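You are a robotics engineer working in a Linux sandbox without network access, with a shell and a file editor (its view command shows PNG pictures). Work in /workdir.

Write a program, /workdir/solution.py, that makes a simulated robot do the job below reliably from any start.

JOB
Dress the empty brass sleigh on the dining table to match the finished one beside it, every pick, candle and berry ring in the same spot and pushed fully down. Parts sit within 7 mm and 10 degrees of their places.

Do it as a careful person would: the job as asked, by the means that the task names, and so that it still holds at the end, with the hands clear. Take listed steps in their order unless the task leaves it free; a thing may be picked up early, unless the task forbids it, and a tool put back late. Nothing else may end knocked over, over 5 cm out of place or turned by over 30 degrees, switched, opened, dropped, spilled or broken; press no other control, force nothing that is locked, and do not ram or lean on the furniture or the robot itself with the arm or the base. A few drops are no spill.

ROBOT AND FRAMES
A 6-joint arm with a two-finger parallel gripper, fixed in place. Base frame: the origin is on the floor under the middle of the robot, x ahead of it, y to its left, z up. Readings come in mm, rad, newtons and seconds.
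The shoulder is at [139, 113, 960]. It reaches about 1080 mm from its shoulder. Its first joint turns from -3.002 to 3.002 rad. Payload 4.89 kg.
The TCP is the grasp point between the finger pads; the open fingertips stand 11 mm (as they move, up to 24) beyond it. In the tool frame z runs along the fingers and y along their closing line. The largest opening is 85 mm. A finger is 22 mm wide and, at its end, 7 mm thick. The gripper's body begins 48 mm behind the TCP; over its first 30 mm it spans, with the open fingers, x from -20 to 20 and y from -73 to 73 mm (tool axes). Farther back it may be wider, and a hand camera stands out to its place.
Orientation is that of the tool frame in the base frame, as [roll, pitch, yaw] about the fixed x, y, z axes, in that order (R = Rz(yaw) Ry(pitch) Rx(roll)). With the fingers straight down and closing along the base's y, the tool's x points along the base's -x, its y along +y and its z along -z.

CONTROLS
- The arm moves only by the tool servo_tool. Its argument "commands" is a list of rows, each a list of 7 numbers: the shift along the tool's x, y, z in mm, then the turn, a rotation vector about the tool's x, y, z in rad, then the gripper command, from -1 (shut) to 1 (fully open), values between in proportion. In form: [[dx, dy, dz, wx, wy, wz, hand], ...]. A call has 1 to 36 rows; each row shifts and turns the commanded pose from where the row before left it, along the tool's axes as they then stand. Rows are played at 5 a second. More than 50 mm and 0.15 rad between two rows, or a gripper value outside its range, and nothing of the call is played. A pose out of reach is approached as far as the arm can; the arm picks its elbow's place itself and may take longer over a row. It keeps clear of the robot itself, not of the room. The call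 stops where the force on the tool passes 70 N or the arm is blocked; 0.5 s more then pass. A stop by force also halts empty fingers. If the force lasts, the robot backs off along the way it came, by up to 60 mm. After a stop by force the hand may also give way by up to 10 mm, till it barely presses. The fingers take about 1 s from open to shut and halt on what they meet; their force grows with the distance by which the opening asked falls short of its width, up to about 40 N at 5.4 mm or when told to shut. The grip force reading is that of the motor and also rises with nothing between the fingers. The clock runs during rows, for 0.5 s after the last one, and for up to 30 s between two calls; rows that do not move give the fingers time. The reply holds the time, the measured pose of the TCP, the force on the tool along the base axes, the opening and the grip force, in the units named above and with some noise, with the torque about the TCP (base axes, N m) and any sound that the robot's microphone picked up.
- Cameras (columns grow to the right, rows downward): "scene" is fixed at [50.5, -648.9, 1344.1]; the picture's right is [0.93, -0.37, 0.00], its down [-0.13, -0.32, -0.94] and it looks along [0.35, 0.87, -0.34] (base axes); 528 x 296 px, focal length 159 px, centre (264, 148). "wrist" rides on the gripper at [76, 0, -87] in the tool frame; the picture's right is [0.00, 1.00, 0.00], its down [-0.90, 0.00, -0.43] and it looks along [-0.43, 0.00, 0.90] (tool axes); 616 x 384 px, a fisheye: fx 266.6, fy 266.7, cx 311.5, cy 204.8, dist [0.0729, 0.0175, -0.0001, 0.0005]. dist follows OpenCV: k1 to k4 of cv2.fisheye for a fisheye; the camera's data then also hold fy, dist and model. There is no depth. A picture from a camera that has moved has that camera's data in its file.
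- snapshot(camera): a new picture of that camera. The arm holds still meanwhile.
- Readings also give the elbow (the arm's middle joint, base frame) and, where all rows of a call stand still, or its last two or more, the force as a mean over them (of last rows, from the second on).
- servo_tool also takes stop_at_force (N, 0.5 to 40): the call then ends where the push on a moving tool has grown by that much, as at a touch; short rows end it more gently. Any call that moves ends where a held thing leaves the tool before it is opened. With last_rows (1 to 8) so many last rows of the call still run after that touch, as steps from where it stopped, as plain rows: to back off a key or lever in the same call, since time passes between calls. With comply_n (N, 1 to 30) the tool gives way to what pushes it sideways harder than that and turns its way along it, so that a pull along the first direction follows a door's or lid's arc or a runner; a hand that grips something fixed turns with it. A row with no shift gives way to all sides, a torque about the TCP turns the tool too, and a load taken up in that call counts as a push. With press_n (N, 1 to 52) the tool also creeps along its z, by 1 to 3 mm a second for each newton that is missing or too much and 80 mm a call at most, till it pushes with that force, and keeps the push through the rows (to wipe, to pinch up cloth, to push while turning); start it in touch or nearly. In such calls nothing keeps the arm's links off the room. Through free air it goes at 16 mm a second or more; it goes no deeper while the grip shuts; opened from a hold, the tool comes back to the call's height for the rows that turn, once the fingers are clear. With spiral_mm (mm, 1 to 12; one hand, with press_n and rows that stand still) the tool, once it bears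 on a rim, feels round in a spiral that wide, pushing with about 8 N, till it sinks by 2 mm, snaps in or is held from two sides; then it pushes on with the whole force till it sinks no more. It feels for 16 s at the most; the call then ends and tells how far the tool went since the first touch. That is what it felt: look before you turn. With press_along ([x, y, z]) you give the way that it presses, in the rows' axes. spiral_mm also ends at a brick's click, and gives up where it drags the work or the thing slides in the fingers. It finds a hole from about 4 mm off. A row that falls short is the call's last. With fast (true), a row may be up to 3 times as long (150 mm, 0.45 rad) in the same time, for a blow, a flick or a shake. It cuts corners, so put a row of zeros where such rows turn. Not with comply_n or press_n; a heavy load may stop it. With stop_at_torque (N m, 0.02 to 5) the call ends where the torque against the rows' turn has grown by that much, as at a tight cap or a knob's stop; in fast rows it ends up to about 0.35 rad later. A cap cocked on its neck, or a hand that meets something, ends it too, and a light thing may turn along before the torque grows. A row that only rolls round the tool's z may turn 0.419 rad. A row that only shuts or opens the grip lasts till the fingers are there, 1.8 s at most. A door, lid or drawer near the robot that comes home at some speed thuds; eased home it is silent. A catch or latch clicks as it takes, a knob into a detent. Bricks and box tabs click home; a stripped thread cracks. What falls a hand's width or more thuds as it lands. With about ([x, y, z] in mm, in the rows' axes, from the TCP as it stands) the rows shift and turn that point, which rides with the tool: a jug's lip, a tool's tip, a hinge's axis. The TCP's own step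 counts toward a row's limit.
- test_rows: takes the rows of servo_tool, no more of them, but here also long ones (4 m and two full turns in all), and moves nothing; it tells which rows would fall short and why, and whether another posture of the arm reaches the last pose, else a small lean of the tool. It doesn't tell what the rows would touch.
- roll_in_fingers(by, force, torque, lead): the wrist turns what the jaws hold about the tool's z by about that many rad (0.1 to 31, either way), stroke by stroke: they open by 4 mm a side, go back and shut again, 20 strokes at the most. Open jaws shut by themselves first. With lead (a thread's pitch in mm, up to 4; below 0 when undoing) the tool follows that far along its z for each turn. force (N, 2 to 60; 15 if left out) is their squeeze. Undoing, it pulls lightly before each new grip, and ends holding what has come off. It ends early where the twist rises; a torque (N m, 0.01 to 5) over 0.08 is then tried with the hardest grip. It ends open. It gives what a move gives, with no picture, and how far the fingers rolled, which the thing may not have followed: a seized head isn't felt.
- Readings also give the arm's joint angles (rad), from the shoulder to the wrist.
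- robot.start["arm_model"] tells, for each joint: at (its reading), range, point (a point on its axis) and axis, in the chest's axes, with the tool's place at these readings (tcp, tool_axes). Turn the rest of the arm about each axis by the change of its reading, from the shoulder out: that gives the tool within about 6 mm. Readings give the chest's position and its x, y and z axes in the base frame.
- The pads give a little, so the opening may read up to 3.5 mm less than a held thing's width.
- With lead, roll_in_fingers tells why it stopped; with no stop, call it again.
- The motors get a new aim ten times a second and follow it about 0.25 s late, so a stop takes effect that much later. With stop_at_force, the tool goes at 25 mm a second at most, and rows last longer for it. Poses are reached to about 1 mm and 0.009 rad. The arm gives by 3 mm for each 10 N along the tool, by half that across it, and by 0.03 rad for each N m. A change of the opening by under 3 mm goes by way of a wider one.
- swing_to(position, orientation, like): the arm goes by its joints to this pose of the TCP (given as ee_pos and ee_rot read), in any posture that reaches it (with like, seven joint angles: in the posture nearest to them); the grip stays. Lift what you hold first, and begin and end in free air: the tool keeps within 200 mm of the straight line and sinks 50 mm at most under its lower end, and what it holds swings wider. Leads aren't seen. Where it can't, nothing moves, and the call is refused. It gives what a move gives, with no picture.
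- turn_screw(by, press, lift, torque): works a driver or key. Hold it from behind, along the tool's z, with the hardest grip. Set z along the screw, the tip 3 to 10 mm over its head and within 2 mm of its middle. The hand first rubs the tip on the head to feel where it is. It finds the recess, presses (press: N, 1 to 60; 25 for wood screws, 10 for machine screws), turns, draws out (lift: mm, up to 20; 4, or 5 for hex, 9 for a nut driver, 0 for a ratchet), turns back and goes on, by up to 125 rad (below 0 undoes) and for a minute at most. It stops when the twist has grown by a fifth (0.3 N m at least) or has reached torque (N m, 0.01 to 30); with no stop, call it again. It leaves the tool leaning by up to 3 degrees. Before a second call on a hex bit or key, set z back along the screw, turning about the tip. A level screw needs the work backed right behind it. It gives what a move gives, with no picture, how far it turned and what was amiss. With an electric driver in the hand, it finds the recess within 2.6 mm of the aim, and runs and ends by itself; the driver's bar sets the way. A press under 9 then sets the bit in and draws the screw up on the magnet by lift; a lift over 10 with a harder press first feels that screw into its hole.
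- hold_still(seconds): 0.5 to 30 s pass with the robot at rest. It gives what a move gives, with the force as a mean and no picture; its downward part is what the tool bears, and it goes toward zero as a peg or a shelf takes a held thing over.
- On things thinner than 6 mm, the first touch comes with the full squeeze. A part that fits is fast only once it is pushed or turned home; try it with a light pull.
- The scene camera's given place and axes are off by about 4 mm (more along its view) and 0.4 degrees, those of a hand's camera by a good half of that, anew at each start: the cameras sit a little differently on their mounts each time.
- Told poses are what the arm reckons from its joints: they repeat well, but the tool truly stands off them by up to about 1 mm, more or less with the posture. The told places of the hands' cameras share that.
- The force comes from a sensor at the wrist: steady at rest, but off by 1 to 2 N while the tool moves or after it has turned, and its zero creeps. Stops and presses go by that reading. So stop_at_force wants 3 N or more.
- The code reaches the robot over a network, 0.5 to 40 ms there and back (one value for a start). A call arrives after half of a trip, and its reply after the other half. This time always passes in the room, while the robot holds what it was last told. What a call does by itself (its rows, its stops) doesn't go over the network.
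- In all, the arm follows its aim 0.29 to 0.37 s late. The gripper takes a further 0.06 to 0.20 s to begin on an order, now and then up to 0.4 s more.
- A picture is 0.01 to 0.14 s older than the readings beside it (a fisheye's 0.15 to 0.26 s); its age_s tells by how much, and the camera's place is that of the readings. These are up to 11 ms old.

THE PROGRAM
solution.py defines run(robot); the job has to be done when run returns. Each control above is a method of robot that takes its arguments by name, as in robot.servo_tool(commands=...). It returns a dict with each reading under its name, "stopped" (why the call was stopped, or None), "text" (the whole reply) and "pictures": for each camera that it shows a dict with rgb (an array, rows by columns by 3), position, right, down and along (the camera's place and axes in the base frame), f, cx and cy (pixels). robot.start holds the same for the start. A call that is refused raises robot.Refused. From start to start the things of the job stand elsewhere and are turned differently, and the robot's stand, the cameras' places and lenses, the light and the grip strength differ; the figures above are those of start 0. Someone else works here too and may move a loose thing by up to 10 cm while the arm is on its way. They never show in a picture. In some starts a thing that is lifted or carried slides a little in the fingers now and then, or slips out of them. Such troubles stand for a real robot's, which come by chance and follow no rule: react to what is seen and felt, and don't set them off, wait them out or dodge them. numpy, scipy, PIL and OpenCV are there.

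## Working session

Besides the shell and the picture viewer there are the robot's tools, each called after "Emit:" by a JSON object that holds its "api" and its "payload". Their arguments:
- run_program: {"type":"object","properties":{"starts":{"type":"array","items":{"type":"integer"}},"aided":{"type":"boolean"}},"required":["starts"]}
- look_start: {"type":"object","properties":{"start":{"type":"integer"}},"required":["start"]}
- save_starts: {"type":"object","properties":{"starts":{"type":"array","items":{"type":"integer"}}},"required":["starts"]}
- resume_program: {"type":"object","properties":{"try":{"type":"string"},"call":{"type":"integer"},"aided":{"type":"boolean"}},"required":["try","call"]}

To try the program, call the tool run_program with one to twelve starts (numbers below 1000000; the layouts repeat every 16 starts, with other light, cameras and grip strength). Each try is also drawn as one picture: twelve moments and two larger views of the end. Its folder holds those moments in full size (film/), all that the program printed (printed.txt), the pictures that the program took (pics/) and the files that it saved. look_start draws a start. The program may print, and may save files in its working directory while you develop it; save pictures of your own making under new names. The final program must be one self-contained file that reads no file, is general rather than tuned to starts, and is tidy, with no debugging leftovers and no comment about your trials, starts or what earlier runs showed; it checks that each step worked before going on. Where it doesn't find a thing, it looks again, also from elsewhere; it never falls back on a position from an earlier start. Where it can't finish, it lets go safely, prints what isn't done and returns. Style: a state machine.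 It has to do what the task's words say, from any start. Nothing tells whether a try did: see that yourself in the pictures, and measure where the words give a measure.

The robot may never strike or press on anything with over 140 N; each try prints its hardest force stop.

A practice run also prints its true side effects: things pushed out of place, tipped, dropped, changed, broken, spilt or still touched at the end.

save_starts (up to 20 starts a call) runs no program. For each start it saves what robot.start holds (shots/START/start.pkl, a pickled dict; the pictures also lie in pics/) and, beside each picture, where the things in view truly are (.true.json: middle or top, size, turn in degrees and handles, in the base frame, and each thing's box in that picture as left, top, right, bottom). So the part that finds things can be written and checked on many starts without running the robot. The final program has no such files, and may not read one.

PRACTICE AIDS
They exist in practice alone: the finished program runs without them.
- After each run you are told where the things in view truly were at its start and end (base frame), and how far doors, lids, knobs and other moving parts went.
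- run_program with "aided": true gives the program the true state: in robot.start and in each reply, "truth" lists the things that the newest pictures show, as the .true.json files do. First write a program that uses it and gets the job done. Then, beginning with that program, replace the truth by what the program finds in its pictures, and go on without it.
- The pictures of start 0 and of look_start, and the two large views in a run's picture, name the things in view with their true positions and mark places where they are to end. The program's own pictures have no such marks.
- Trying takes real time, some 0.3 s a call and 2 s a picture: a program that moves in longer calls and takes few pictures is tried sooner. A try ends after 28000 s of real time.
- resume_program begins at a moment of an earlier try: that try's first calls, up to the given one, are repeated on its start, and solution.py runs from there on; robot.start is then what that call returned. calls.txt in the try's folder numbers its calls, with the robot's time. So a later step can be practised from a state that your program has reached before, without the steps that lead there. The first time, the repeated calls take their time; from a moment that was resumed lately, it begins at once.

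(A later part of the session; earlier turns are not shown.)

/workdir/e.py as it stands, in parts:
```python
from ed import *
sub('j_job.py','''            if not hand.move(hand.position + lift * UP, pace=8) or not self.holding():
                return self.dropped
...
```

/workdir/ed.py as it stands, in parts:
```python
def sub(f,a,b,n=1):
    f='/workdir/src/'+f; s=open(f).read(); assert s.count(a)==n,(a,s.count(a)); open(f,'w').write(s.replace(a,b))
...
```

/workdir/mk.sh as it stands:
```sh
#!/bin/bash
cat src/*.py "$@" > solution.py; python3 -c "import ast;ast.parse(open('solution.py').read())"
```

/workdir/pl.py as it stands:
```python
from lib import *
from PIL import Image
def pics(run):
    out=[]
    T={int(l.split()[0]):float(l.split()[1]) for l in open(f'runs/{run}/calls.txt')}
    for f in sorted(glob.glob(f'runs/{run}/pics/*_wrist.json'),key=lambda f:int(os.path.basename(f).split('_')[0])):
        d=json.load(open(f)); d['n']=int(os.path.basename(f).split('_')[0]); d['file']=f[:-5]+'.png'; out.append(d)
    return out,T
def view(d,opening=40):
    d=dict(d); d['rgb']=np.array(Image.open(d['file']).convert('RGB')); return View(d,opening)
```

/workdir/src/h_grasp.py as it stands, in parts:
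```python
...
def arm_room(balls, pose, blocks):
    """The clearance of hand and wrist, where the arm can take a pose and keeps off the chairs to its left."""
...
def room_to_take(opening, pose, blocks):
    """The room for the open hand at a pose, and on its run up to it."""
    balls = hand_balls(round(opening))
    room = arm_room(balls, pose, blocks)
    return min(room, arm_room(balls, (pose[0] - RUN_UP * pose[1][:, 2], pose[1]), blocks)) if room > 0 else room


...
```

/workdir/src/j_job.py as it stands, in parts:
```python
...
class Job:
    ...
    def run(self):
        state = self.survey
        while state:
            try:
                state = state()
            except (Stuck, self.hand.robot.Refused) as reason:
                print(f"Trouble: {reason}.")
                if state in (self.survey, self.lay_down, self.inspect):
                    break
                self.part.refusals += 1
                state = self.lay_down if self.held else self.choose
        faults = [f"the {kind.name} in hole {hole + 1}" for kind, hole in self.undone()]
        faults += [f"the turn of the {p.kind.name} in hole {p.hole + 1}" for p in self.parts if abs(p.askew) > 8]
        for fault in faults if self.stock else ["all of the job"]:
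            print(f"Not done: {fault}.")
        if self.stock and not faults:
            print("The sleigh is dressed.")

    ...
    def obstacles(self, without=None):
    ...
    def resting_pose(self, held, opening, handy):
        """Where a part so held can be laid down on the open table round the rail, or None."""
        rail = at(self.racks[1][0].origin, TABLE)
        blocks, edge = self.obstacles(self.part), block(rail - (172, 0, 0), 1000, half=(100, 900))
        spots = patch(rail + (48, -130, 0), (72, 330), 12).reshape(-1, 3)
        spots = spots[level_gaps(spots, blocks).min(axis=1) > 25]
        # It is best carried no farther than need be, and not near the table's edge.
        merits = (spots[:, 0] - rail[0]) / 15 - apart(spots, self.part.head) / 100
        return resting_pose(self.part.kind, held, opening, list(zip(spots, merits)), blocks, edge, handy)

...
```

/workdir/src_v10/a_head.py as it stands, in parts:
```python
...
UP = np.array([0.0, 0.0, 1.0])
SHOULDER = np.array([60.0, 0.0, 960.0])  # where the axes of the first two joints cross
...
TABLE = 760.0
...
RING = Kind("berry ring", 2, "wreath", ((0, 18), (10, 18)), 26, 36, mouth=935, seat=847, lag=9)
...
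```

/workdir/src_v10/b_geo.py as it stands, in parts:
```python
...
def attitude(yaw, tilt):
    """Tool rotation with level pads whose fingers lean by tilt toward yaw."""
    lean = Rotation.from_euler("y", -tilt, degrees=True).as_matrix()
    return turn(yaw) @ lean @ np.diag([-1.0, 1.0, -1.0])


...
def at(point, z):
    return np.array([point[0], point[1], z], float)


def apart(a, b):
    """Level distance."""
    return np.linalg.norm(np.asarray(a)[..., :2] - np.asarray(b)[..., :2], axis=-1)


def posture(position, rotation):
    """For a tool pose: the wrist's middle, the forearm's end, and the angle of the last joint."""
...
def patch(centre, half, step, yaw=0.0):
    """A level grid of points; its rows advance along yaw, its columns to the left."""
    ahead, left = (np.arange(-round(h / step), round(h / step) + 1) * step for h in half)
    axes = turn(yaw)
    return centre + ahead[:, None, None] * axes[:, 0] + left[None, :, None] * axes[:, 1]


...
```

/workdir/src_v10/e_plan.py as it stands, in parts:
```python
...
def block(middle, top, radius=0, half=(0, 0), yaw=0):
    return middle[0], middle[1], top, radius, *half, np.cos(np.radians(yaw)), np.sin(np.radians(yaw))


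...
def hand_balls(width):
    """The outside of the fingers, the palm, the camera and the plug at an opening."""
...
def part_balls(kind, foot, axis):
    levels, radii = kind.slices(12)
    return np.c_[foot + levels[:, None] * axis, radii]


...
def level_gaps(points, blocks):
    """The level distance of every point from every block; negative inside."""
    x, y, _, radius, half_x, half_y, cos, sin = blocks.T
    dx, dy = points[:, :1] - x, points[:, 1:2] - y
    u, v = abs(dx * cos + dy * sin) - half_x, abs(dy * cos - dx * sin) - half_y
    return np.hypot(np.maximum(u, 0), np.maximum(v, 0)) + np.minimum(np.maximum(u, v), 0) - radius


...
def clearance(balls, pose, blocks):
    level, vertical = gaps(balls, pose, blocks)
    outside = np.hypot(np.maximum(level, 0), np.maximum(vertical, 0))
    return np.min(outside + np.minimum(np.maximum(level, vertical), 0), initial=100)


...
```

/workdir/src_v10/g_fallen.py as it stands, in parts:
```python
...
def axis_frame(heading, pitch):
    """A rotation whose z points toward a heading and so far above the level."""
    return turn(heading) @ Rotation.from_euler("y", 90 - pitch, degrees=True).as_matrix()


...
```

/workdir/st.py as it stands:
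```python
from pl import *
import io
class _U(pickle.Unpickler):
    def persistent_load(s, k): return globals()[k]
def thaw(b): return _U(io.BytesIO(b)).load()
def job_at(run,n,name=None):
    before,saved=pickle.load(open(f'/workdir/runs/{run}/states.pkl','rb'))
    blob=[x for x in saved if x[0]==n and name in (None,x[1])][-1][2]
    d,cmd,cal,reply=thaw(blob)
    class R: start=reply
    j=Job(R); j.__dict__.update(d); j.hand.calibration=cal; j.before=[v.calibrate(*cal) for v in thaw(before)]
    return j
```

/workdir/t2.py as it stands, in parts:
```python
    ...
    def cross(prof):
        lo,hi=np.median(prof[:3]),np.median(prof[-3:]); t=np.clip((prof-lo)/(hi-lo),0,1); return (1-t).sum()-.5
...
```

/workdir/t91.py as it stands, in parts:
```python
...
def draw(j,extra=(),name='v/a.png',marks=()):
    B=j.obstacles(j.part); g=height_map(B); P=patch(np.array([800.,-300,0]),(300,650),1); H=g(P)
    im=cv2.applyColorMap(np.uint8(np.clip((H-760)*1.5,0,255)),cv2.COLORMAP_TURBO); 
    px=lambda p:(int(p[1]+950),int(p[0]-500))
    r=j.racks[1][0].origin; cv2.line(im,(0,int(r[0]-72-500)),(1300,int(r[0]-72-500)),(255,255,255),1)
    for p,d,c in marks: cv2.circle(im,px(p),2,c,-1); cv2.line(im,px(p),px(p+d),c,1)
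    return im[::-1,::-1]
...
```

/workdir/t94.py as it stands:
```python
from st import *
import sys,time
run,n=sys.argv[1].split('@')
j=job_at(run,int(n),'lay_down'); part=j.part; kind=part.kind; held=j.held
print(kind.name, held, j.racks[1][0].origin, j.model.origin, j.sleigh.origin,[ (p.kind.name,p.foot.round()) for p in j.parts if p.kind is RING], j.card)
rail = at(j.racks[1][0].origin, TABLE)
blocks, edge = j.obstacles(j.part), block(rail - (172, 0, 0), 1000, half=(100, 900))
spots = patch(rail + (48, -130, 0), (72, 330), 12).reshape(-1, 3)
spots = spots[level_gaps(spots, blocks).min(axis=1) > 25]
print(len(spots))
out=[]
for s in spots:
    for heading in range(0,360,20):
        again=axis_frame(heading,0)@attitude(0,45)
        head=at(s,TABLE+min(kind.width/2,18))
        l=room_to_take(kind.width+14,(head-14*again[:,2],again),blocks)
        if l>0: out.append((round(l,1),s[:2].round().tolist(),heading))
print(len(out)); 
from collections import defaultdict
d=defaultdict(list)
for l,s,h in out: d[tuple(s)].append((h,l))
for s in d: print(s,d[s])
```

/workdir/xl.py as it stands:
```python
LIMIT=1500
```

```bash
cd /workdir; cat > t95.py <<'E'
from t91 import *
ims=[]
for a in sys.argv[1:]:
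    run,n=a.split('@'); j=job_at(run,int(n),'retrieve')
    rail=at(j.racks[1][0].origin,TABLE); c=rail+(48,-130,0)
    M=[(c+(sx*72,sy*330,0),np.array([0,-sy*40,0]),(255,255,255)) for sx in (-1,1) for sy in (-1,1)]
    ims.append(draw(j,marks=M+[(j.part.head,-30*j.part.axis,(0,255,255))]))
cv2.imwrite('v/a.png',np.vstack(ims))
E
python3 t95.py 051_start109@343 051_start106@831
```

```text
(no output)
```

View /workdir/v/a.png

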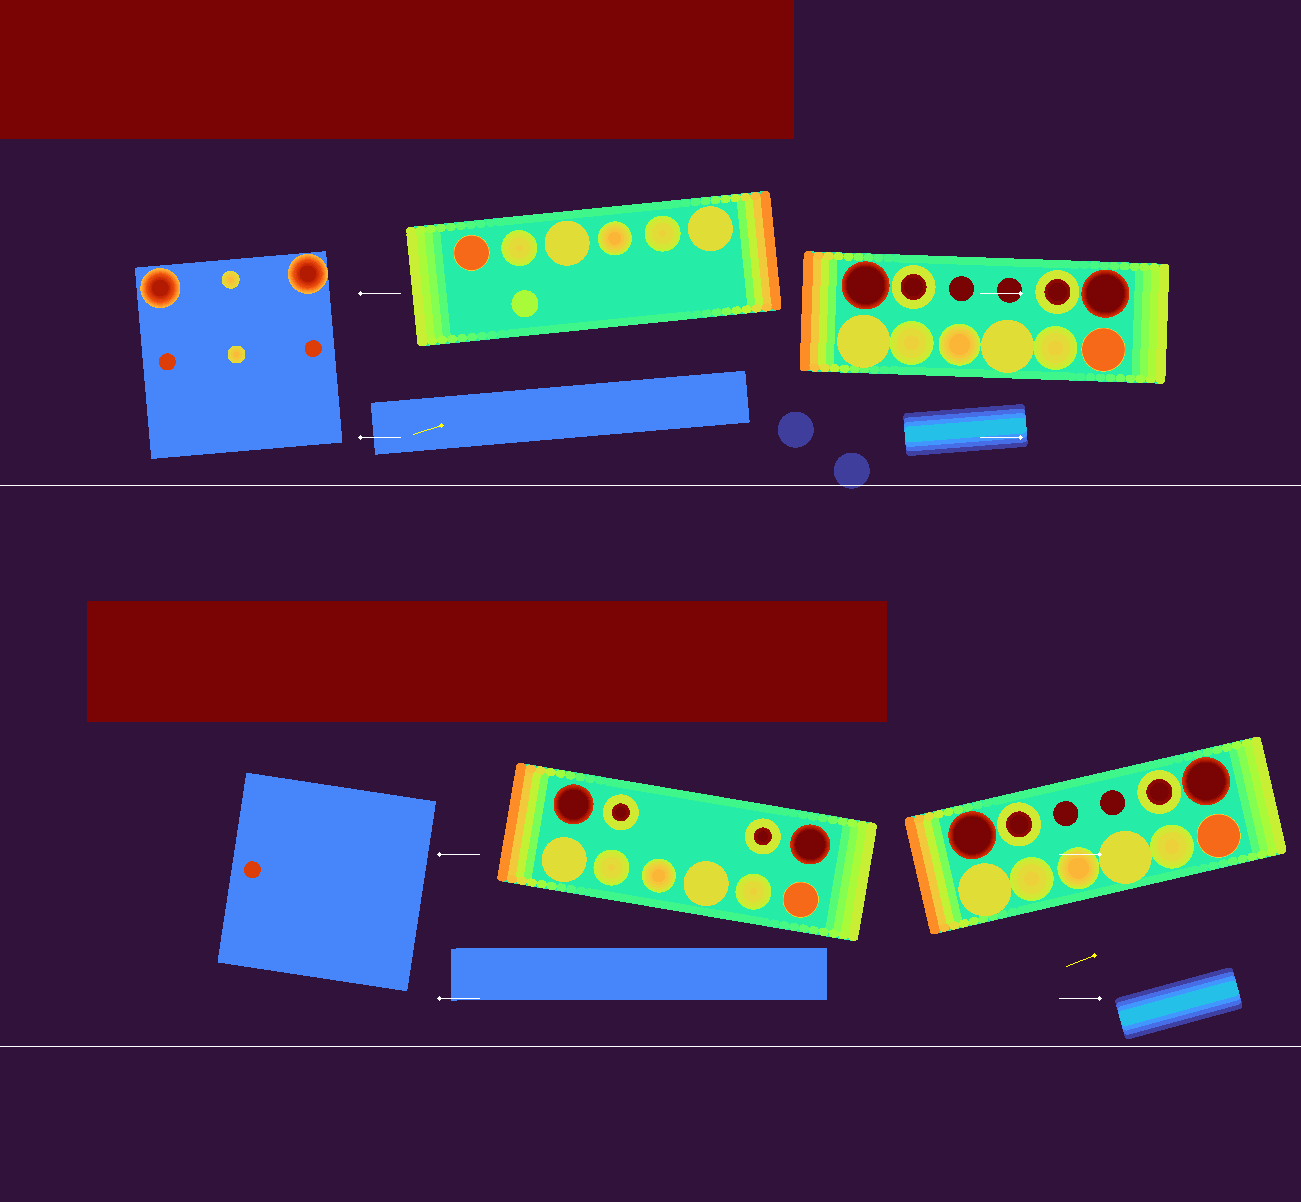

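```bash
cd /workdir; python3 t94.py 051_start106@843 | sed -e 's/np.float64//g' | cut -c1-200 | head -60
```

```text
berry spike (array([ 90.85,   0.81, -30.91]), array([-0.87, -0.01,  0.5 ])) [ 727.33 -288.3   765.3 ] [ 866. -745.    0.] [ 849.47 -336.65  823.  ] [('berry ring', array([ 865., -412.,  847.])), ('ber
131
346
(703.0, -730.0) [(80, (6.7)), (100, (19.2)), (140, (7.1)), (160, (4.0))]
(703.0, -718.0) [(80, (2.2)), (100, (30.7)), (140, (19.1)), (160, (15.5)), (180, (3.1))]
(703.0, -706.0) [(100, (28.4)), (160, (26.8)), (180, (14.6)), (200, (2.3))]
(703.0, -694.0) [(100, (26.5)), (160, (38.3)), (180, (26.6)), (200, (12.4))]
(703.0, -682.0) [(100, (24.5)), (160, (49.9)), (180, (38.4)), (200, (23.0))]
(703.0, -670.0) [(100, (22.1)), (160, (56.6)), (180, (50.3)), (200, (33.1))]
(703.0, -658.0) [(100, (19.9)), (160, (53.9)), (180, (62.2)), (200, (43.8))]
(703.0, -646.0) [(100, (17.8)), (160, (51.2)), (180, (56.8)), (200, (54.4))]
(703.0, -634.0) [(100, (17.6)), (160, (48.5)), (180, (54.1)), (200, (56.2))]
(703.0, -622.0) [(80, (0.2)), (100, (18.3)), (160, (45.8)), (180, (51.4)), (200, (53.5)), (220, (47.2))]
(703.0, -610.0) [(80, (2.0)), (100, (19.0)), (160, (43.2)), (180, (49.4)), (200, (50.8)), (220, (44.5))]
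(703.0, -598.0) [(100, (15.6)), (160, (42.1)), (180, (49.2)), (200, (48.1)), (220, (41.8))]
(703.0, -586.0) [(100, (6.8)), (160, (44.1)), (180, (50.8)), (200, (45.4)), (220, (39.1))]
(703.0, -574.0) [(100, (6.5)), (160, (43.8)), (180, (49.7)), (200, (42.8)), (220, (37.5))]
(703.0, -562.0) [(100, (6.5)), (160, (33.2)), (180, (45.1)), (200, (42.2)), (220, (39.3))]
(703.0, -550.0) [(100, (6.5)), (160, (22.9)), (180, (34.2)), (200, (43.5)), (220, (42.9))]
(703.0, -538.0) [(100, (6.5)), (160, (13.7)), (180, (23.5)), (200, (32.2)), (220, (34.6))]
(703.0, -526.0) [(100, (0.3)), (160, (4.9)), (180, (13.1)), (200, (20.9)), (220, (22.7))]
(703.0, -514.0) [(180, (2.6)), (200, (9.4)), (220, (10.8)), (240, (17.7))]
(703.0, -502.0) [(220, (2.2)), (240, (7.2))]
(715.0, -742.0) [(80, (0.6)), (100, (5.1))]
(715.0, -730.0) [(100, (16.7)), (140, (9.6)), (160, (1.4))]
(715.0, -718.0) [(100, (19.6)), (160, (12.1)), (180, (2.1))]
(715.0, -706.0) [(100, (17.0)), (160, (23.8)), (180, (13.8))]
(715.0, -694.0) [(100, (14.9)), (160, (35.7)), (180, (25.5)), (200, (6.8))]
(715.0, -682.0) [(100, (12.5)), (160, (47.6)), (180, (37.3)), (200, (17.2))]
(715.0, -670.0) [(100, (10.1)), (160, (45.0)), (180, (49.0)), (200, (28.2))]
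(715.0, -658.0) [(100, (8.1)), (160, (42.3)), (180, (47.8)), (200, (39.1))]
(715.0, -646.0) [(100, (6.1)), (160, (39.6)), (180, (45.1)), (200, (47.2))]
(715.0, -634.0) [(100, (5.6)), (160, (36.9)), (180, (42.4)), (200, (44.5))]
(715.0, -622.0) [(100, (6.3)), (160, (34.2)), (180, (39.7)), (200, (41.8))]
(715.0, -610.0) [(100, (7.0)), (160, (31.5)), (180, (37.4)), (200, (39.1)), (220, (32.8))]
(715.0, -598.0) [(100, (6.1)), (160, (30.1)), (180, (37.2)), (200, (36.4)), (220, (30.1))]
(715.0, -586.0) [(100, (3.6)), (160, (32.8)), (180, (39.2)), (200, (33.7)), (220, (27.4))]
(715.0, -574.0) [(100, (0.9)), (160, (37.2)), (180, (37.8)), (200, (31.0)), (220, (25.5))]
(715.0, -562.0) [(160, (27.6)), (180, (37.3)), (200, (30.3)), (220, (28.0))]
(715.0, -550.0) [(160, (17.0)), (180, (30.8)), (200, (33.6)), (220, (31.2))]
(715.0, -538.0) [(160, (6.6)), (180, (20.1)), (200, (28.8)), (220, (33.5))]
(715.0, -526.0) [(100, (1.0)), (160, (0.0)), (180, (10.2)), (200, (17.2)), (220, (22.6))]
(715.0, -514.0) [(100, (0.3)), (180, (1.6)), (200, (5.6)), (220, (10.6)), (240, (13.6))]
(715.0, -502.0) [(240, (1.6))]
(727.0, -754.0) [(100, (1.4))]
(727.0, -742.0) [(100, (6.4))]
(727.0, -730.0) [(100, (10.4)), (160, (2.8))]
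(727.0, -718.0) [(100, (7.7)), (160, (13.2)), (180, (1.4))]
(727.0, -706.0) [(100, (5.2)), (160, (24.4)), (180, (12.4))]
(727.0, -694.0) [(100, (3.0)), (160, (36.1)), (180, (24.0)), (200, (3.3))]
(727.0, -682.0) [(100, (0.6)), (160, (36.0)), (180, (35.9)), (200, (14.2))]
(727.0, -670.0) [(160, (33.3)), (180, (38.8)), (200, (24.9))]
(727.0, -658.0) [(160, (30.6)), (180, (36.1)), (200, (36.1))]
(727.0, -646.0) [(160, (27.9)), (180, (33.4)), (200, (35.5))]
(727.0, -634.0) [(160, (25.2)), (180, (30.7)), (200, (32.8))]
(727.0, -622.0) [(160, (22.5)), (180, (28.0)), (200, (30.2))]
(727.0, -610.0) [(160, (19.8)), (180, (25.5)), (200, (27.5))]
(727.0, -598.0) [(160, (18.2)), (180, (25.2)), (200, (24.8)), (220, (18.4))]
(727.0, -586.0) [(160, (21.6)), (180, (27.9)), (200, (22.1)), (220, (15.7))]
(727.0, -574.0) [(160, (27.1)), (180, (26.1)), (200, (19.4)), (220, (13.5))]
```

```bash
cd /workdir; cat > t96.py <<'E'
from st import *
import sys,time
run,n=sys.argv[1].split('@')
j=job_at(run,int(n),'lay_down'); part=j.part; kind=part.kind; held=j.held; opening=kind.width+14
rail = at(j.racks[1][0].origin, TABLE)
blocks, edge = j.obstacles(j.part), block(rail - (172, 0, 0), 1000, half=(100, 900))
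spots = patch(rail + (48, -130, 0), (72, 330), 12).reshape(-1, 3)
spots = spots[level_gaps(spots, blocks).min(axis=1) > 25]
across = UP - held[1][2] * held[1]; across /= np.linalg.norm(across)
own = np.array([across, np.cross(held[1], across), held[1]])
hand, body = hand_balls(opening), part_balls(kind, *held)
for heading in range(0,360,10):
    rotation = axis_frame(heading, 10) @ own
    centres = body[:, :3] @ rotation.T
    bottom = np.min(centres[:, 2] - body[:, 3] * np.cos(np.radians(10)))
    fall = max(bottom - np.min(hand[:, :3] @ rotation[2]), 0)
    again=axis_frame(heading, 0) @ attitude(0, 45); R=[]
    for spot in spots:
        pose = spot - at(centres.mean(axis=0), bottom - fall), rotation
        room, around = arm_room(hand, pose, blocks), clearance(body, pose, np.vstack([blocks, edge]))
        head = at(pose[0] + rotation @ (held[0] + kind.hold * held[1]), TABLE + min(kind.width / 2, 18))
        later = room_to_take(kind.width + 14, (head - 14 * again[:, 2], again), blocks)
        R.append((room>2,around>5,later>1))
    R=np.array(R); print(heading,round(fall),R.sum(0),R.all(1).sum(),(R[:,1]&R[:,2]).sum(), np.round(posture(*pose)[2]))
E
python3 t96.py 051_start106@843
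```

```text
0 0 [48 12  0] 0 0 -17.0
10 0 [45  7  0] 0 0 -27.0
20 0 [34  2  0] 0 0 -37.0
30 0 [27  5  0] 0 0 -49.0
40 0 [20  4  0] 0 0 -61.0
50 0 [12 12  0] 0 0 -74.0
60 0 [ 5 32  0] 0 0 -87.0
70 0 [ 1 41  0] 0 0 -100.0
80 0 [ 0 60  0] 0 0 -112.0
90 0 [ 0 79 13] 0 9 -123.0
100 0 [ 0 85 39] 0 37 -133.0
110 0 [ 0 89 46] 0 46 -143.0
120 0 [ 0 67  0] 0 0 -151.0
130 0 [ 0 53  0] 0 0 -158.0
140 0 [ 0 21 17] 0 7 -165.0
150 0 [  0   5 100] 0 3 -172.0
160 0 [  0   9 104] 0 3 -179.0
170 0 [  0  11 102] 0 6 175.0
180 0 [ 0 13 97] 0 11 168.0
190 0 [ 0 12 93] 0 10 161.0
200 0 [ 0  7 83] 0 5 154.0
210 0 [ 0  3 60] 0 3 146.0
220 0 [ 0  5 39] 0 4 137.0
230 0 [ 0 18 13] 0 0 128.0
240 0 [ 2 24  0] 0 0 117.0
250 0 [15 49  0] 0 0 105.0
260 0 [25 66  0] 0 0 93.0
270 0 [31 81  0] 0 0 80.0
280 0 [40 87  0] 0 0 66.0
290 0 [49 93  0] 0 0 54.0
300 0 [51 81  0] 0 0 42.0
310 0 [57 41  0] 0 0 31.0
320 0 [61 14  0] 0 0 21.0
330 0 [57 10  0] 0 0 11.0
340 0 [56 10  0] 0 0 2.0
350 0 [51  9  0] 0 0 -7.0
```

```bash
cd /workdir; python3 - <<'E'
from ed import *
sub('j_job.py','''        # It is best carried no farther than need be, and not near the table's edge.
        merits = (spots[:, 0] - rail[0]) / 15 - apart(spots, self.part.head) / 100
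''','''        # It is best carried no farther than need be, and neither near the table's edge nor at full stretch.
        stretch = np.maximum(apart(spots, SHOULDER) - 800, 0)
        merits = (spots[:, 0] - rail[0]) / 15 - apart(spots, self.part.head) / 100 - stretch / 12
''')
E
sed -n 340,344p runs/051_start109/calls.txt; sed -n 774,778p runs/051_start106/calls.txt; echo "RESUME=['051_start109','051_start106','051_start111','051_start107']; UNTIL=True; LIMIT=230" > xl.py; ./mk.sh dev.py x3.py xl.py; ./lg.sh 051_start111 "STATE retrieve poinsettia" 22 200; grep -n -A60 "STATE dropped poinsettia 5 tries 0 @ 573" runs/051_start111/log.txt | grep -v " # \|pic " | cut -c1-160
```

```text
340 477.0 s servo_tool
341 477.0 s snapshot
342 478.7 s servo_tool
343 478.7 s snapshot
344 499.4 s servo_tool
774 1239.3 s servo_tool
775 1239.3 s snapshot
776 1240.7 s servo_tool
777 1240.7 s snapshot
778 1255.2 s servo_tool
STATE retrieve poinsettia 5 tries 0 @ 562
grasps retrieve 11 [(None, 53), (None, 55), (None, 58), (None, 59), (45, 59), (None, 59)] [688.68, -93.32, 791.09] [0.0, 0.0, -1.0] [0.0, 1.0, 0.0] [0, 0, 8]
resting_pose resting_pose [715.0, -384.22, 791.19] [-0.02, 0.04, -1.0] axis [-0.49, 0.85, 0.17]
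  # 563 travel<rise t 842.7 [640.4, -550.1, 1000.3] [0.257, 3.138] F [0.2, -0.1, 0.2] w 85.0 0.1  
  # 564 travel<rise t 844.4 [639.7, -550.0, 1100.2] [0.263, -3.137] F [0.6, -0.2, -0.7] w 85.0 0.1  
  # 565 grip<rise t 845.6 [639.7, -550.0, 1100.2] [0.263, -3.137] F [0.7, -0.3, -0.7] w 85.0 0.2  
  # 566 grip<retrieve t 847.5 [639.7, -550.0, 1100.1] [0.263, -3.137] F [0.9, 0.1, -0.8] w 52.5 0.0  
  # 567 travel<retrieve t 849.8 [639.7, -550.6, 842.3] [0.263, -3.137] F [0.8, 0.5, 0.0] w 52.5 0.1  
  # 568 travel<retrieve t 853.2 [688.4, -92.5, 841.3] [0.0, 3.138] F [0.9, 0.9, -0.2] w 52.5 0.1  
  # 569 travel<retrieve t 854.9 [688.9, -93.9, 831.1] [-0.002, -3.136] F [-0.8, 0.1, 0.1] w 52.5 0.2  
  # 570 retrieve<g t 858.0 [688.9, -93.7, 791.5] [-0.002, -3.136] F [0.5, -0.5, 0.0] w 52.5 0.0  
  # 571 grip<close t 859.8 [688.9, -93.7, 791.6] [-0.002, -3.136] F [0.3, -0.5, -0.2] w 28.3 23.0  
  # 572 retrieve<g t 862.3 [688.7, -93.8, 830.7] [-0.002, -3.136] F [-0.6, 0.0, 0.0] w 28.3 22.4  
STATE lay_down poinsettia 5 tries 0 @ 572
resting_pose resting_pose [715.16, -384.66, 791.68] [-0.02, 0.04, -1.0] axis [-0.49, 0.85, 0.17]
  # 573 travel<lay_down t 879.0 [688.6, -93.5, 831.5] [-0.002, -3.136] F [-0.2, 0.0, 0.0] w 0.0 16.3 stopped in row 1: the held thing left the tool; the commanded pose is now the measured one ['stoppe
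STATE dropped poinsettia 5 tries 0 @ 573
The poinsettia has slipped out.
  # 574 grip<let_go t 881.0 [688.6, -93.5, 831.4] [-0.002, -3.136] F [-0.4, -0.4, -0.2] w 51.1 0.1  
  # 575 let_go<dropped t 882.7 [688.6, -93.9, 860.9] [-0.002, -3.136] F [-0.5, 0.4, -0.9] w 51.1 0.0  
STATE search poinsettia 5 tries 0 @ 575
  # 576 travel<rise t 884.1 [688.8, -93.9, 1000.7] [0.0, -3.136] F [-0.6, 0.1, -0.1] w 51.1 0.0  
778:STATE dropped poinsettia 5 tries 0 @ 573
779-The poinsettia has slipped out.
782-STATE search poinsettia 5 tries 0 @ 575
817-find_rings add_rings [[694.1, -154.19, 760.0], [674.1, -475.69, 760.0]]
818-sight_part find_at_hole poinsettia -0.01 [800.39, -122.48, 790.0] off 8.14
819-sight_part find_at_hole poinsettia 0.02 [806.89, -122.48, 798.0] off 11.31
820-sight_part find_at_hole poinsettia 0.01 [806.89, -134.98, 810.0] off 9.18
821-sight_part find_at_hole poinsettia 0.03 [806.89, -122.48, 822.0] off 11.31
822-STATE search poinsettia 5 tries 0 @ 609
```

Emit:
{"api": "resume_program", "payload": {"try": "051_start109", "call": 342}}

```text
start 109: the program ran to its end; ended at 659 s after 83 calls; force stops 0; side effects: none; picture: runs/052_start109/film.png
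truly, at the start (base frame, mm): brass sleigh middle [830.0, -240.0, 822.0], turned 95.0 degrees; poinsettia pick middle [668.0, 147.0, 797.0], turned -85.0 degrees; poinsettia pick middle [675.0, 68.0, 797.0], turned -85.0 degrees; berry spike middle [741.0, 188.0, 835.0], turned -85.0 degrees; berry spike middle [753.0, 39.0, 835.0], turned -85.0 degrees; snowy fir pick middle [816.0, 194.0, 842.0], turned -85.0 degrees; short taper middle [746.0, 114.0, 819.0], turned -85.0 degrees; short taper middle [821.0, 120.0, 819.0], turned -85.0 degrees; snowy fir pick middle [829.0, 44.0, 842.0], turned -85.0 degrees; candle cup middle [673.0, -42.0, 790.0], turned -85.0 degrees; candle cup middle [679.0, -109.0, 790.0], turned -85.0 degrees; cone pick middle [684.0, -175.0, 804.0], turned -85.0 degrees; ball pick middle [690.0, -242.0, 800.0], turned -85.0 degrees; ball pick middle [695.0, -309.0, 800.0], turned -85.0 degrees; reindeer pick middle [701.0, -377.0, 813.0], turned -85.0 degrees; berry ring middle [670.0, -445.0, 765.0], turned -90.0 degrees
truly, at the end (base frame, mm): brass sleigh middle [830.0, -240.0, 822.0], turned 95.0 degrees; poinsettia pick middle [869.0, -359.0, 830.0], turned 95.0 degrees; poinsettia pick middle [856.0, -216.0, 830.0], turned 96.0 degrees; berry spike middle [740.0, 188.0, 835.0], turned -85.0 degrees; berry spike middle [753.0, 39.0, 835.0], turned -85.0 degrees; snowy fir pick middle [815.0, 195.0, 841.0], turned -85.0 degrees; short taper middle [747.0, 114.0, 819.0], turned -85.0 degrees; short taper middle [821.0, 120.0, 819.0], turned -85.0 degrees; snowy fir pick middle [828.0, 45.0, 841.0], turned -85.0 degrees; candle cup middle [809.0, -317.0, 823.0], turned 23.0 degrees; candle cup middle [796.0, -174.0, 822.0],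 turned -87.0 degrees; cone pick middle [860.0, -264.0, 836.0], turned -92.0 degrees; ball pick middle [865.0, -312.0, 832.0], turned -133.0 degrees; ball pick middle [851.0, -168.0, 832.0], turned -117.0 degrees; reindeer pick middle [846.0, -119.0, 846.0], turned 96.0 degrees; berry ring middle [670.0, -445.0, 765.0], turned -90.0 degrees
FAILED KeyboardInterrupt() candle cup 8 retr:e cup lay_:e cup sear retr:e cup prob:e cup
```

```bash
cd /workdir; ./mk.sh; cat src/f_parts.py | sed -n 1,188p | grep -n -A22 "def find_rings"; grep -n -A4 "def add_rings" src/j_job.py
```

```text
145:def find_rings(views, sleighs, least):
146-    """The rings that lie flat on the table with at least some score, the surest first."""
147-    step = 2.0
148-    feet = patch(at(sleighs[0].origin + (-80, -130, 0), TABLE), (260, 520), step)
149-    score = standing_scores(views, RING, feet, step, TABLE)
150-    for sleigh in sleighs:
151-        score[sleigh.covers(feet, (55, 170))] = 0
152-    found = []
153-    while score.max() > 0.15 and len(found) < 5:
154-        foot = feet[peak(score)]
155-        score[apart(feet, foot) < 30] = 0
156-        found.append(sight_part(views, RING, foot, 6, TABLE))
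157-    return [foot for score, foot in sorted(found, key=lambda f: -f[0]) if score > least]
158-
159-
160-def card_blocks(views, model):
161-    """Blocks that cover the white tent card in front of the finished sleigh."""
162-    points = patch(at(model.origin + (-170, 0, 0), TABLE + 10), (110, 220), 2)
163-    blobs, count = label(seen_share(views, "silver", points) > 0.7)
164-    if not count:
165-        return []
166-    white = points[blobs == 1 + np.argmax(np.bincount(blobs.ravel())[1:])]
167-    middle = white.mean(axis=0)
326:    def add_rings(self, views, least):
327-        rings = find_rings(views[1:3] + views[-4:], [self.sleigh, self.model], least)
328-        self.parts += [Part(RING, foot) for foot in rings[:self.lost(RING)]]
329-
330-    def read_pattern(self, views, model):
```

```bash
cd /workdir; python3 - <<'E'
from ed import *
sub('j_job.py','''[self.sleigh, self.model], least)
''','''[self.sleigh, self.model], least)
        # A fallen pick's leaves can pass for a ring, so what lies where a ring lay comes first.
        rings.sort(key=lambda foot: not any(p.kind is RING and apart(p.foot, foot) < 6 for p in self.stock))
''')
E
./mk.sh; python3 unused.py; awk 'length>120' src/*.py; sed -n 110,194p src/b_geo.py; cat src/d_foam.py src/f_parts.py
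```

```text
unused ['__init__', '_']
undefined ['reason']
    def calibrate(self, shift, wood):
        """Correct the camera's place, and sort the pixels by colour relative to the table's."""
        self.origin = self.tcp + self.rotation @ (self.MOUNT + shift)
        self.colours = colour_classes(self.rgb, wood)
        hand = hand_balls(self.opening)[:, :3]
        free = np.ones(self.rgb.shape[:2], np.uint8)
        for side in (-1, 1):
            finger = hand[(side * hand[:, 1] > 0) & (hand[:, 2] > -76) & (abs(hand[:, 0]) < 21)]
            knuckle = [(x, side * y, z) for x in (-19, 19) for y, z in ((7, -70), (self.opening / 2, -28))]
            for piece in (finger[finger[:, 2] > -30], np.vstack([finger[finger[:, 2] < -15], knuckle])):
                pixels = self.project(self.tcp + piece @ self.rotation.T).round().astype(np.int32)
                cv2.fillConvexPoly(free, cv2.convexHull(pixels), 0)
        self.colours["free"] = free.astype(np.float32)
        for name in self.colours:
            self.colours[name] *= free
        return self

    def bend(self, angle):
        return angle * np.polyval([*self.dist[::-1], 1], angle ** 2)

    def project(self, points):
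        local = (points - self.origin) @ self.axes.T
        radius = np.hypot(local[..., 0], local[..., 1]) + 1e-9
        bent = self.bend(np.arctan2(radius, local[..., 2]))
        return self.centre + self.focal * local[..., :2] * (bent / radius)[..., None]

    def rays(self):
        """The line of sight of every pixel."""
        level = (np.dstack(np.meshgrid(*map(np.arange, self.rgb.shape[1::-1]))) - self.centre) / self.focal
        bent, angles = np.linalg.norm(level, axis=-1) + 1e-9, np.linspace(0, 1.6, 100)
        angle = np.interp(bent, self.bend(angles), angles)
        return np.dstack([level * (np.sin(angle) / bent)[..., None], np.cos(angle)]) @ self.axes

    def sample(self, points, image=None):
        """The image at a two-dimensional array of points in space."""
        pixels = self.project(points).astype(np.float32)
        image = self.rgb if image is None else image
        return cv2.remap(image.astype(np.float32), pixels, None, cv2.INTER_LINEAR)

    def slide(self, point, z):
        """Where the line of sight through a point passes a height."""
        sight = point - self.origin
        return self.origin + sight * (z - self.origin[2]) / sight[2]


def patch(centre, half, step, yaw=0.0):
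    """A level grid of points; its rows advance along yaw, its columns to the left."""
    ahead, left = (np.arange(-round(h / step), round(h / step) + 1) * step for h in half)
    axes = turn(yaw)
    return centre + ahead[:, None, None] * axes[:, 0] + left[None, :, None] * axes[:, 1]


def peak(score):
    return np.unravel_index(np.argmax(score), score.shape)


def table_colour(views):
    points = patch(np.array([800, -250, TABLE]), (130, 550), 6)
    pixels = np.concatenate([view.sample(points).reshape(-1, 3) for view in views]) + 1
    red, blue = pixels[:, 0] / pixels[:, 1], pixels[:, 2] / pixels[:, 1]
    return np.median(pixels[(abs(red - 1.27) < 0.15) & (abs(blue - 0.67) < 0.11)], axis=0)


def camera_shift(views):
    """How far the camera sits off its told place, from the open fingers' outline."""
    steady = np.percentile([v.rgb[..., 0] for v in views], 70, axis=0)
    view = views[0]
    applied = view.rotation.T @ (view.origin - view.tcp) - View.MOUNT
    flanks = [([-11, s * 42.5, z], [0, -s, 0], [0, 0, 1])
              for s in (-1, 1) for z in (-14, -10, -6, -2)]
    ends = [([9, s * y, 9.3], [0, 0, 1], [0, 1, 0]) for s in (-1, 1) for y in (45, 46, 47, 48)]
    edge, outward, along = np.transpose(np.array(flanks + ends, float), (1, 0, 2))
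    shift = np.zeros(3)
    for reach in (9, 2):
        steps = np.arange(-reach, reach, 0.1)
        probes = (edge - shift)[:, None] + steps[:, None] * outward[:, None]
        rise = np.gradient(view.sample(view.tcp + (probes + applied) @ view.rotation.T, steady), axis=1)
        seen = probes[np.arange(len(edge)), cv2.blur(rise, (9, 1)).argmax(axis=1)]
        normals = np.cross(seen - View.MOUNT, along)
        normals /= np.linalg.norm(normals, axis=1, keepdims=True)
        shift = least_squares(lambda s: ((edge - s - seen) * normals).sum(axis=1), shift,
                              loss="cauchy", f_scale=0.3).x
    return shift


# ---------------------------------------------------------------- seeing against the foam

def marks_on_foam(view, points, step):
    """+1 where something small and dark covers the foam, -1 on bare foam, 0 off it."""
    colour = view.sample(points)
    ground = cv2.morphologyEx(cv2.GaussianBlur(colour, (0, 0), 1 / step), cv2.MORPH_CLOSE, disc(int(16 / step) | 1)) + 1
    white = np.percentile(view.rgb[..., 2], 99)
    foam = (ground[..., 2] > 0.35 * white) & (ground[..., 2] > 0.68 * ground[..., 0])
    return np.clip((0.68 - colour[..., 2] / ground[..., 2]) / 0.15, -1, 1) * foam


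def match(marks, depth, band):
    """Score, up to 1, of a shape given as the depth of each point inside its outline."""
    kernel = (np.clip(2 * depth, -1, 1) * (abs(depth) < band)).astype(np.float32)
    return cv2.filter2D(marks, -1, kernel / abs(kernel).sum(), borderType=cv2.BORDER_CONSTANT)


def eyelet_scores(marks, step):
    radius = apart(patch(np.zeros(3), (9, 9), step), np.zeros(3))
    return match(marks, EYELET_RADIUS - radius, 3)


def find_eyelet(view, expected, within=8.0):
    """The middle of the eyelet near a place, or None. Where glare hides its ring, its dark bore tells."""
    step = 0.25
    points = patch(at(expected, FOAM), (within + 12, within + 12), step)
    red, radius = view.sample(points)[..., 0], apart(patch(np.zeros(3), (6, 6), step), np.zeros(3))
    score = eyelet_scores(marks_on_foam(view, points, step), step)
    score += match(1 - 2 * red / (np.percentile(red, 90) + 1), BORE_RADIUS - radius, 1.5)
    score[apart(points, expected) > within] = -1
    best = points[peak(score)]
    return best if score.max() > 0.55 and apart(best, expected) < within - 2 * step else None


def find_tip(view, expected, eyelet, within=(30, 11)):
    """The point of a stem held over the foam at a known height, or None."""
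    step = 0.25
    shadow = view.slide(expected, FOAM)
    sight = shadow - view.origin
    slope = -sight[2] / apart(shadow, view.origin)
    points = patch(shadow, np.add(within, 12), step, bearing(sight))
    marks = marks_on_foam(view, points, step)
    marks[apart(points, eyelet) < EYELET_RADIUS + 1] = 0
    cell = patch(np.zeros(3), (10, 7), step)
    scale = (view.origin[2] - FOAM) / (view.origin[2] - expected[2])
    depth = np.max([scale * min(STEM_RADIUS, 0.8 + 0.55 * h) - apart(cell, [scale * h / slope, 0])
                    for h in np.arange(0, 30, 0.5)], axis=0)
    score = match(marks, depth, 3)
    score[~Frame(shadow, bearing(sight)).covers(points, within)] = -1
    return view.slide(points[peak(score)], expected[2]) if score.max() > 0.4 else None


@dataclass
class Frame:
    """The place and turn of a sleigh or a rack."""
    origin: np.ndarray
    yaw: float

    def place(self, local, z):
        local = np.asarray(local, float)
        level = self.origin[:2] + local @ turn(self.yaw)[:2, :2].T
        return np.concatenate([level, np.broadcast_to(z, local.shape[:-1])[..., None]], axis=-1)

    def local(self, points):
        return (points - self.origin) @ turn(self.yaw)[:, :2]

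    def covers(self, points, half):
        return np.all(abs(self.local(points)) < half, axis=-1)


def fit_layout(scores, points, step, layout, yaws):
    """The frame that puts a layout's spots on the best scores of their maps."""
    best = (-np.inf, None)
    for yaw in yaws:
        total = 0
        for score, (x, y) in zip(scores, layout @ turn(yaw)[:2, :2].T / step):
            total = total + cv2.warpAffine(score, np.float32([[1, 0, -y], [0, 1, -x]]), score.shape[::-1])
        if total.max() / len(layout) > best[0]:
            best = (total.max() / len(layout), Frame(points[peak(total)], yaw))
    return best


# ---------------------------------------------------------------- seeing the parts

def seen_share(views, colour, points, least=1):
    """The share of the views, among those not hidden by the hand, in which points have a colour."""
    both = sum(view.sample(points, np.dstack([view.colours[colour], view.colours["free"]])) for view in views)
    return both[..., 0] / np.maximum(both[..., 1], least)


def standing_scores(views, kind, feet, step, hidden):
    """How much it looks as if a part stood on each point of a level grid."""
    levels, radii = kind.slices(2, seen=True)
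    shown = np.flatnonzero((feet[0, 0, 2] + levels > hidden) & (radii > 3))
    total = 0
    for i in shown[(np.array([0.15, 0.5, 0.85]) * len(shown)).astype(int)]:
        share = seen_share(views, kind.colour, feet + levels[i] * UP)
        radius = apart(patch(np.zeros(3), (radii[i] + 9,) * 2, step), np.zeros(3))
        inside, around = radius < 0.9 * radii[i], abs(radius - radii[i] - 6) < 3
        total = total + cv2.filter2D(share, -1, np.float32(inside / inside.sum() - around / around.sum()))
    return total / 3


def skin_of(foot, axis, levels, radii):
    """Rings of points on a part's surface."""
    around = np.linspace(0, 2 * np.pi, 20, endpoint=False)
    circle = np.c_[np.cos(around), np.sin(around)] @ np.linalg.svd(axis[None])[2][1:]
    return (foot + levels[:, None] * axis)[:, None] + radii[:, None, None] * circle


def silhouette(view, kind, foot, axis, hidden):
    """The depth in pixels of each pixel inside a part's outline, on a window, and that window's corner."""
    skin = skin_of(foot, axis, *kind.slices(8, seen=True))
    skin[..., 2] = np.maximum(skin[..., 2], hidden)
    pixels = view.project(skin)
    corner = pixels.min(axis=(0, 1)).astype(int) - 12
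    mask = np.zeros((pixels.max(axis=(0, 1)).astype(int) + 13 - corner)[::-1], np.uint8)
    fine = ((pixels - corner) * 16).astype(np.int32)
    for pair in zip(fine, fine[1:]):
        cv2.fillConvexPoly(mask, cv2.convexHull(np.concatenate(pair)), 1, shift=4)
    inside, outside = (cv2.distanceTransform(m, cv2.DIST_L2, 5) for m in (mask, 1 - mask))
    return inside - outside - mask, corner


def outline_scores(view, kind, feet, hidden, axis):
    """How well a part's outline fits a view, up to 1, for a small grid of feet; and how much of it shows."""
    levels, radii = kind.slices(seen=True)
    foot, middle = feet.mean(axis=(0, 1)), np.average(levels, weights=radii) * axis
    depth, corner = silhouette(view, kind, foot, axis, hidden)
    slides = view.project(feet + middle) - view.project(foot + middle)
    reach = int(abs(slides).max()) + 2
    size = (depth.shape[1] + 2 * reach, depth.shape[0] + 2 * reach)
    colour, free = (cv2.warpAffine(view.colours[name], np.c_[np.eye(2), reach - corner], size)
                    for name in (kind.colour, "free"))
    band = min(11, 1 + 4 * view.focal[0] / np.linalg.norm(foot + middle - view.origin))
    shares = []
    for zone in (np.clip(0.5 - depth, 0, 1) * (depth > -band), np.clip(depth + 0.5, 0, 1)):
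        zone = np.float32(zone / zone.sum())
        shown = cv2.matchTemplate(free, zone, cv2.TM_CCORR)
        shares.append(cv2.matchTemplate(colour, zone, cv2.TM_CCORR) / np.maximum(shown, 0.3))
    score = cv2.remap(shares[1] - shares[0], np.float32(slides + reach), None, cv2.INTER_LINEAR)
    return score, shown[reach, reach]


def sight_part(views, kind, foot, within, hidden, axis=UP):
    """The best fit of a part near a place: its score and its foot."""
    feet = patch(foot, (within, within), 0.5)
    scores, shown = zip(*(outline_scores(view, kind, feet, hidden, axis) for view in views))
    score = np.tensordot(shown, scores, 1) / max(sum(shown), 0.5)
    return float(score.max()), feet[peak(score)]


def petals(view, foot, yaw, half=17):
    """The light and shade of a poinsettia's head, as from above and upright at a yaw."""
    light = np.log(view.rgb[..., 1] + np.float32(8))
    return view.sample(patch(foot + 58 * UP, (half, half), 0.5, yaw), light - cv2.GaussianBlur(light, (0, 0), 6))


def petals_turn(known, view, foot, yaw):
    """How far a poinsettia whose petals are known is turned from a yaw."""
    turns = np.arange(-22.0, 23.0)
    scores = [cv2.matchTemplate(petals(view, foot, yaw + by, 20), known, cv2.TM_CCOEFF_NORMED,
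                                mask=np.float32(disc(len(known)))).max() for by in turns]
    return turns[np.argmax(scores)] if max(scores) > 0.45 else 0.0


def fit_frame(local, seen, frame):
    """Shift and turn a frame till its local points lie on the seen ones."""
    def misses(q):
        return np.r_[(Frame(q[:2], q[2]).place(local, 0) - seen)[:, :2].ravel(), 0.3 * (q[2] - frame.yaw)]

    fit = least_squares(misses, [*frame.origin[:2], frame.yaw], loss="soft_l1").x
    return Frame(at(fit, frame.origin[2]), fit[2])


def share_out(views, places, levels):
    """Which part of the kit stands at each place, as a Part and a score.

    levels gives, for each kind that may occur, the height of its foot and
    the height below which it is hidden.
    """
    sights = {(i, kind): sight_part(views, kind, at(place, foot), 6, hidden)
              for i, place in enumerate(places) for kind, (foot, hidden) in levels.items()}
    kit = [kind for kind in levels for _ in range(kind.count)]
    rows, columns = linear_sum_assignment([[-sights[i, kind][0] for kind in kit] for i in range(len(places))])
    return [(Part(kit[j], sights[i, kit[j]][1]), sights[i, kit[j]][0]) for i, j in zip(rows, columns)]


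def find_sleigh(views):
    """Roughly where the empty sleigh is, by its holes; its back is not yet told from its front."""
    points = patch(np.array([850, -270, FOAM]), (260, 330), 1.0)
    score = np.mean([eyelet_scores(marks_on_foam(view, points, 1.0), 1.0) for view in views], axis=0)
    return fit_layout([cv2.dilate(score, np.ones((3, 3)))] * len(HOLES), points, 1.0, HOLES, np.arange(-30, 30.1))[1]


def find_racks(views, sleigh):
    """The block and the rail, each as a frame and its slots."""
    step = 3.0
    feet = patch(at(sleigh.origin + (-80, 130, 0), RACK_FLOOR), (240, 480), step)
    score = np.max([standing_scores(views, kind, feet, step, RACK_TOP) for kind in ORDER if kind is not RING], axis=0)
    racks = []
    for slots in (BLOCK, RAIL):
        _, frame = fit_layout([score] * len(slots), feet, step, slots, np.arange(-30, 30.1, 1.5))
        racks.append((frame, slots))
        for slot in frame.place(slots, 0):
            score[apart(feet, slot) < 30] = 0
    return racks


def find_model(views, sleigh):
    """The finished sleigh, by the parts that stand in it; its back is not yet told from its front."""
    step = 2.0
    feet = patch(at(sleigh.origin + (-30, -430, 0), 0), (200, 300), step)
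    score = np.max([standing_scores(views, kind, feet + kind.seat * UP, step, FOAM)
                    for kind in ORDER if kind not in (CUP, RING)], axis=0)
    return fit_layout([score] * len(HOLES), feet, step, HOLES, np.arange(-30, 30.1, 1.0))[1]


def face_right_way(views, frame):
    """The frame, turned half round if the taller end wall is not at its back."""
    wall = np.array(list(product(np.arange(-45, 46, 5), (170, 172, 174, 176))), float).reshape(-1, 4, 2)
    heights = 825 + 2 * (wall[..., 1] - 148)
    back, front = (seen_share(views, "gold", frame.place(sign * wall, heights)).mean() for sign in (1, -1))
    return frame if back > front else Frame(frame.origin, frame.yaw + 180)


def find_rings(views, sleighs, least):
    """The rings that lie flat on the table with at least some score, the surest first."""
    step = 2.0
    feet = patch(at(sleighs[0].origin + (-80, -130, 0), TABLE), (260, 520), step)
    score = standing_scores(views, RING, feet, step, TABLE)
    for sleigh in sleighs:
        score[sleigh.covers(feet, (55, 170))] = 0
    found = []
    while score.max() > 0.15 and len(found) < 5:
        foot = feet[peak(score)]
        score[apart(feet, foot) < 30] = 0
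        found.append(sight_part(views, RING, foot, 6, TABLE))
    return [foot for score, foot in sorted(found, key=lambda f: -f[0]) if score > least]


def card_blocks(views, model):
    """Blocks that cover the white tent card in front of the finished sleigh."""
    points = patch(at(model.origin + (-170, 0, 0), TABLE + 10), (110, 220), 2)
    blobs, count = label(seen_share(views, "silver", points) > 0.7)
    if not count:
        return []
    white = points[blobs == 1 + np.argmax(np.bincount(blobs.ravel())[1:])]
    middle = white.mean(axis=0)
    yaw = bearing(np.linalg.eigh((white - middle).T[:2] @ (white - middle)[:, :2])[1][:, 0])
    return [block(middle, TABLE + 11 * tier, 4, (22 - 4.5 * tier, 57), yaw) for tier in (1, 2, 3, 4)]


def find_again(views, frame, parts, holes=()):
    """A sleigh or rack that may have been moved, by the parts in it and its open holes."""
    step = 2.0
    feet = patch(at(frame.origin, 0), (220, 300), step)
    maps = {(p.kind, p.foot[2], p.hidden): None for p in parts}
    maps = {key: standing_scores(views, key[0], feet + key[1] * UP, step, key[2]) for key in maps}
    scores = [maps[p.kind, p.foot[2], p.hidden] for p in parts]
    if len(holes):
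        fine = patch(at(frame.origin, FOAM), (220, 300), 1.0)
        eyelets = np.mean([eyelet_scores(marks_on_foam(view, fine, 1.0), 1.0) for view in views], axis=0)
        scores += [cv2.dilate(eyelets, np.ones((3, 3)))[::2, ::2]] * len(holes)
    layout = np.array([frame.local(p.foot) for p in parts] + list(holes))
    stays = np.mean([score[apart(feet, frame.place(spot, 0)) < 6].max() for score, spot in zip(scores, layout)])
    quality, moved = fit_layout(scores, feet, step, layout, frame.yaw + np.arange(-30, 30.1, 1.0))
    return moved if quality > stays + 0.1 else frame
```

```bash
cd /workdir; ./mk.sh; rm -rf src_v11; cp -r src src_v11; cp solution.py clean_v11.py; grep -c "development overlay" solution.py; wc -l solution.py
```

```text
0
1682 solution.py
```

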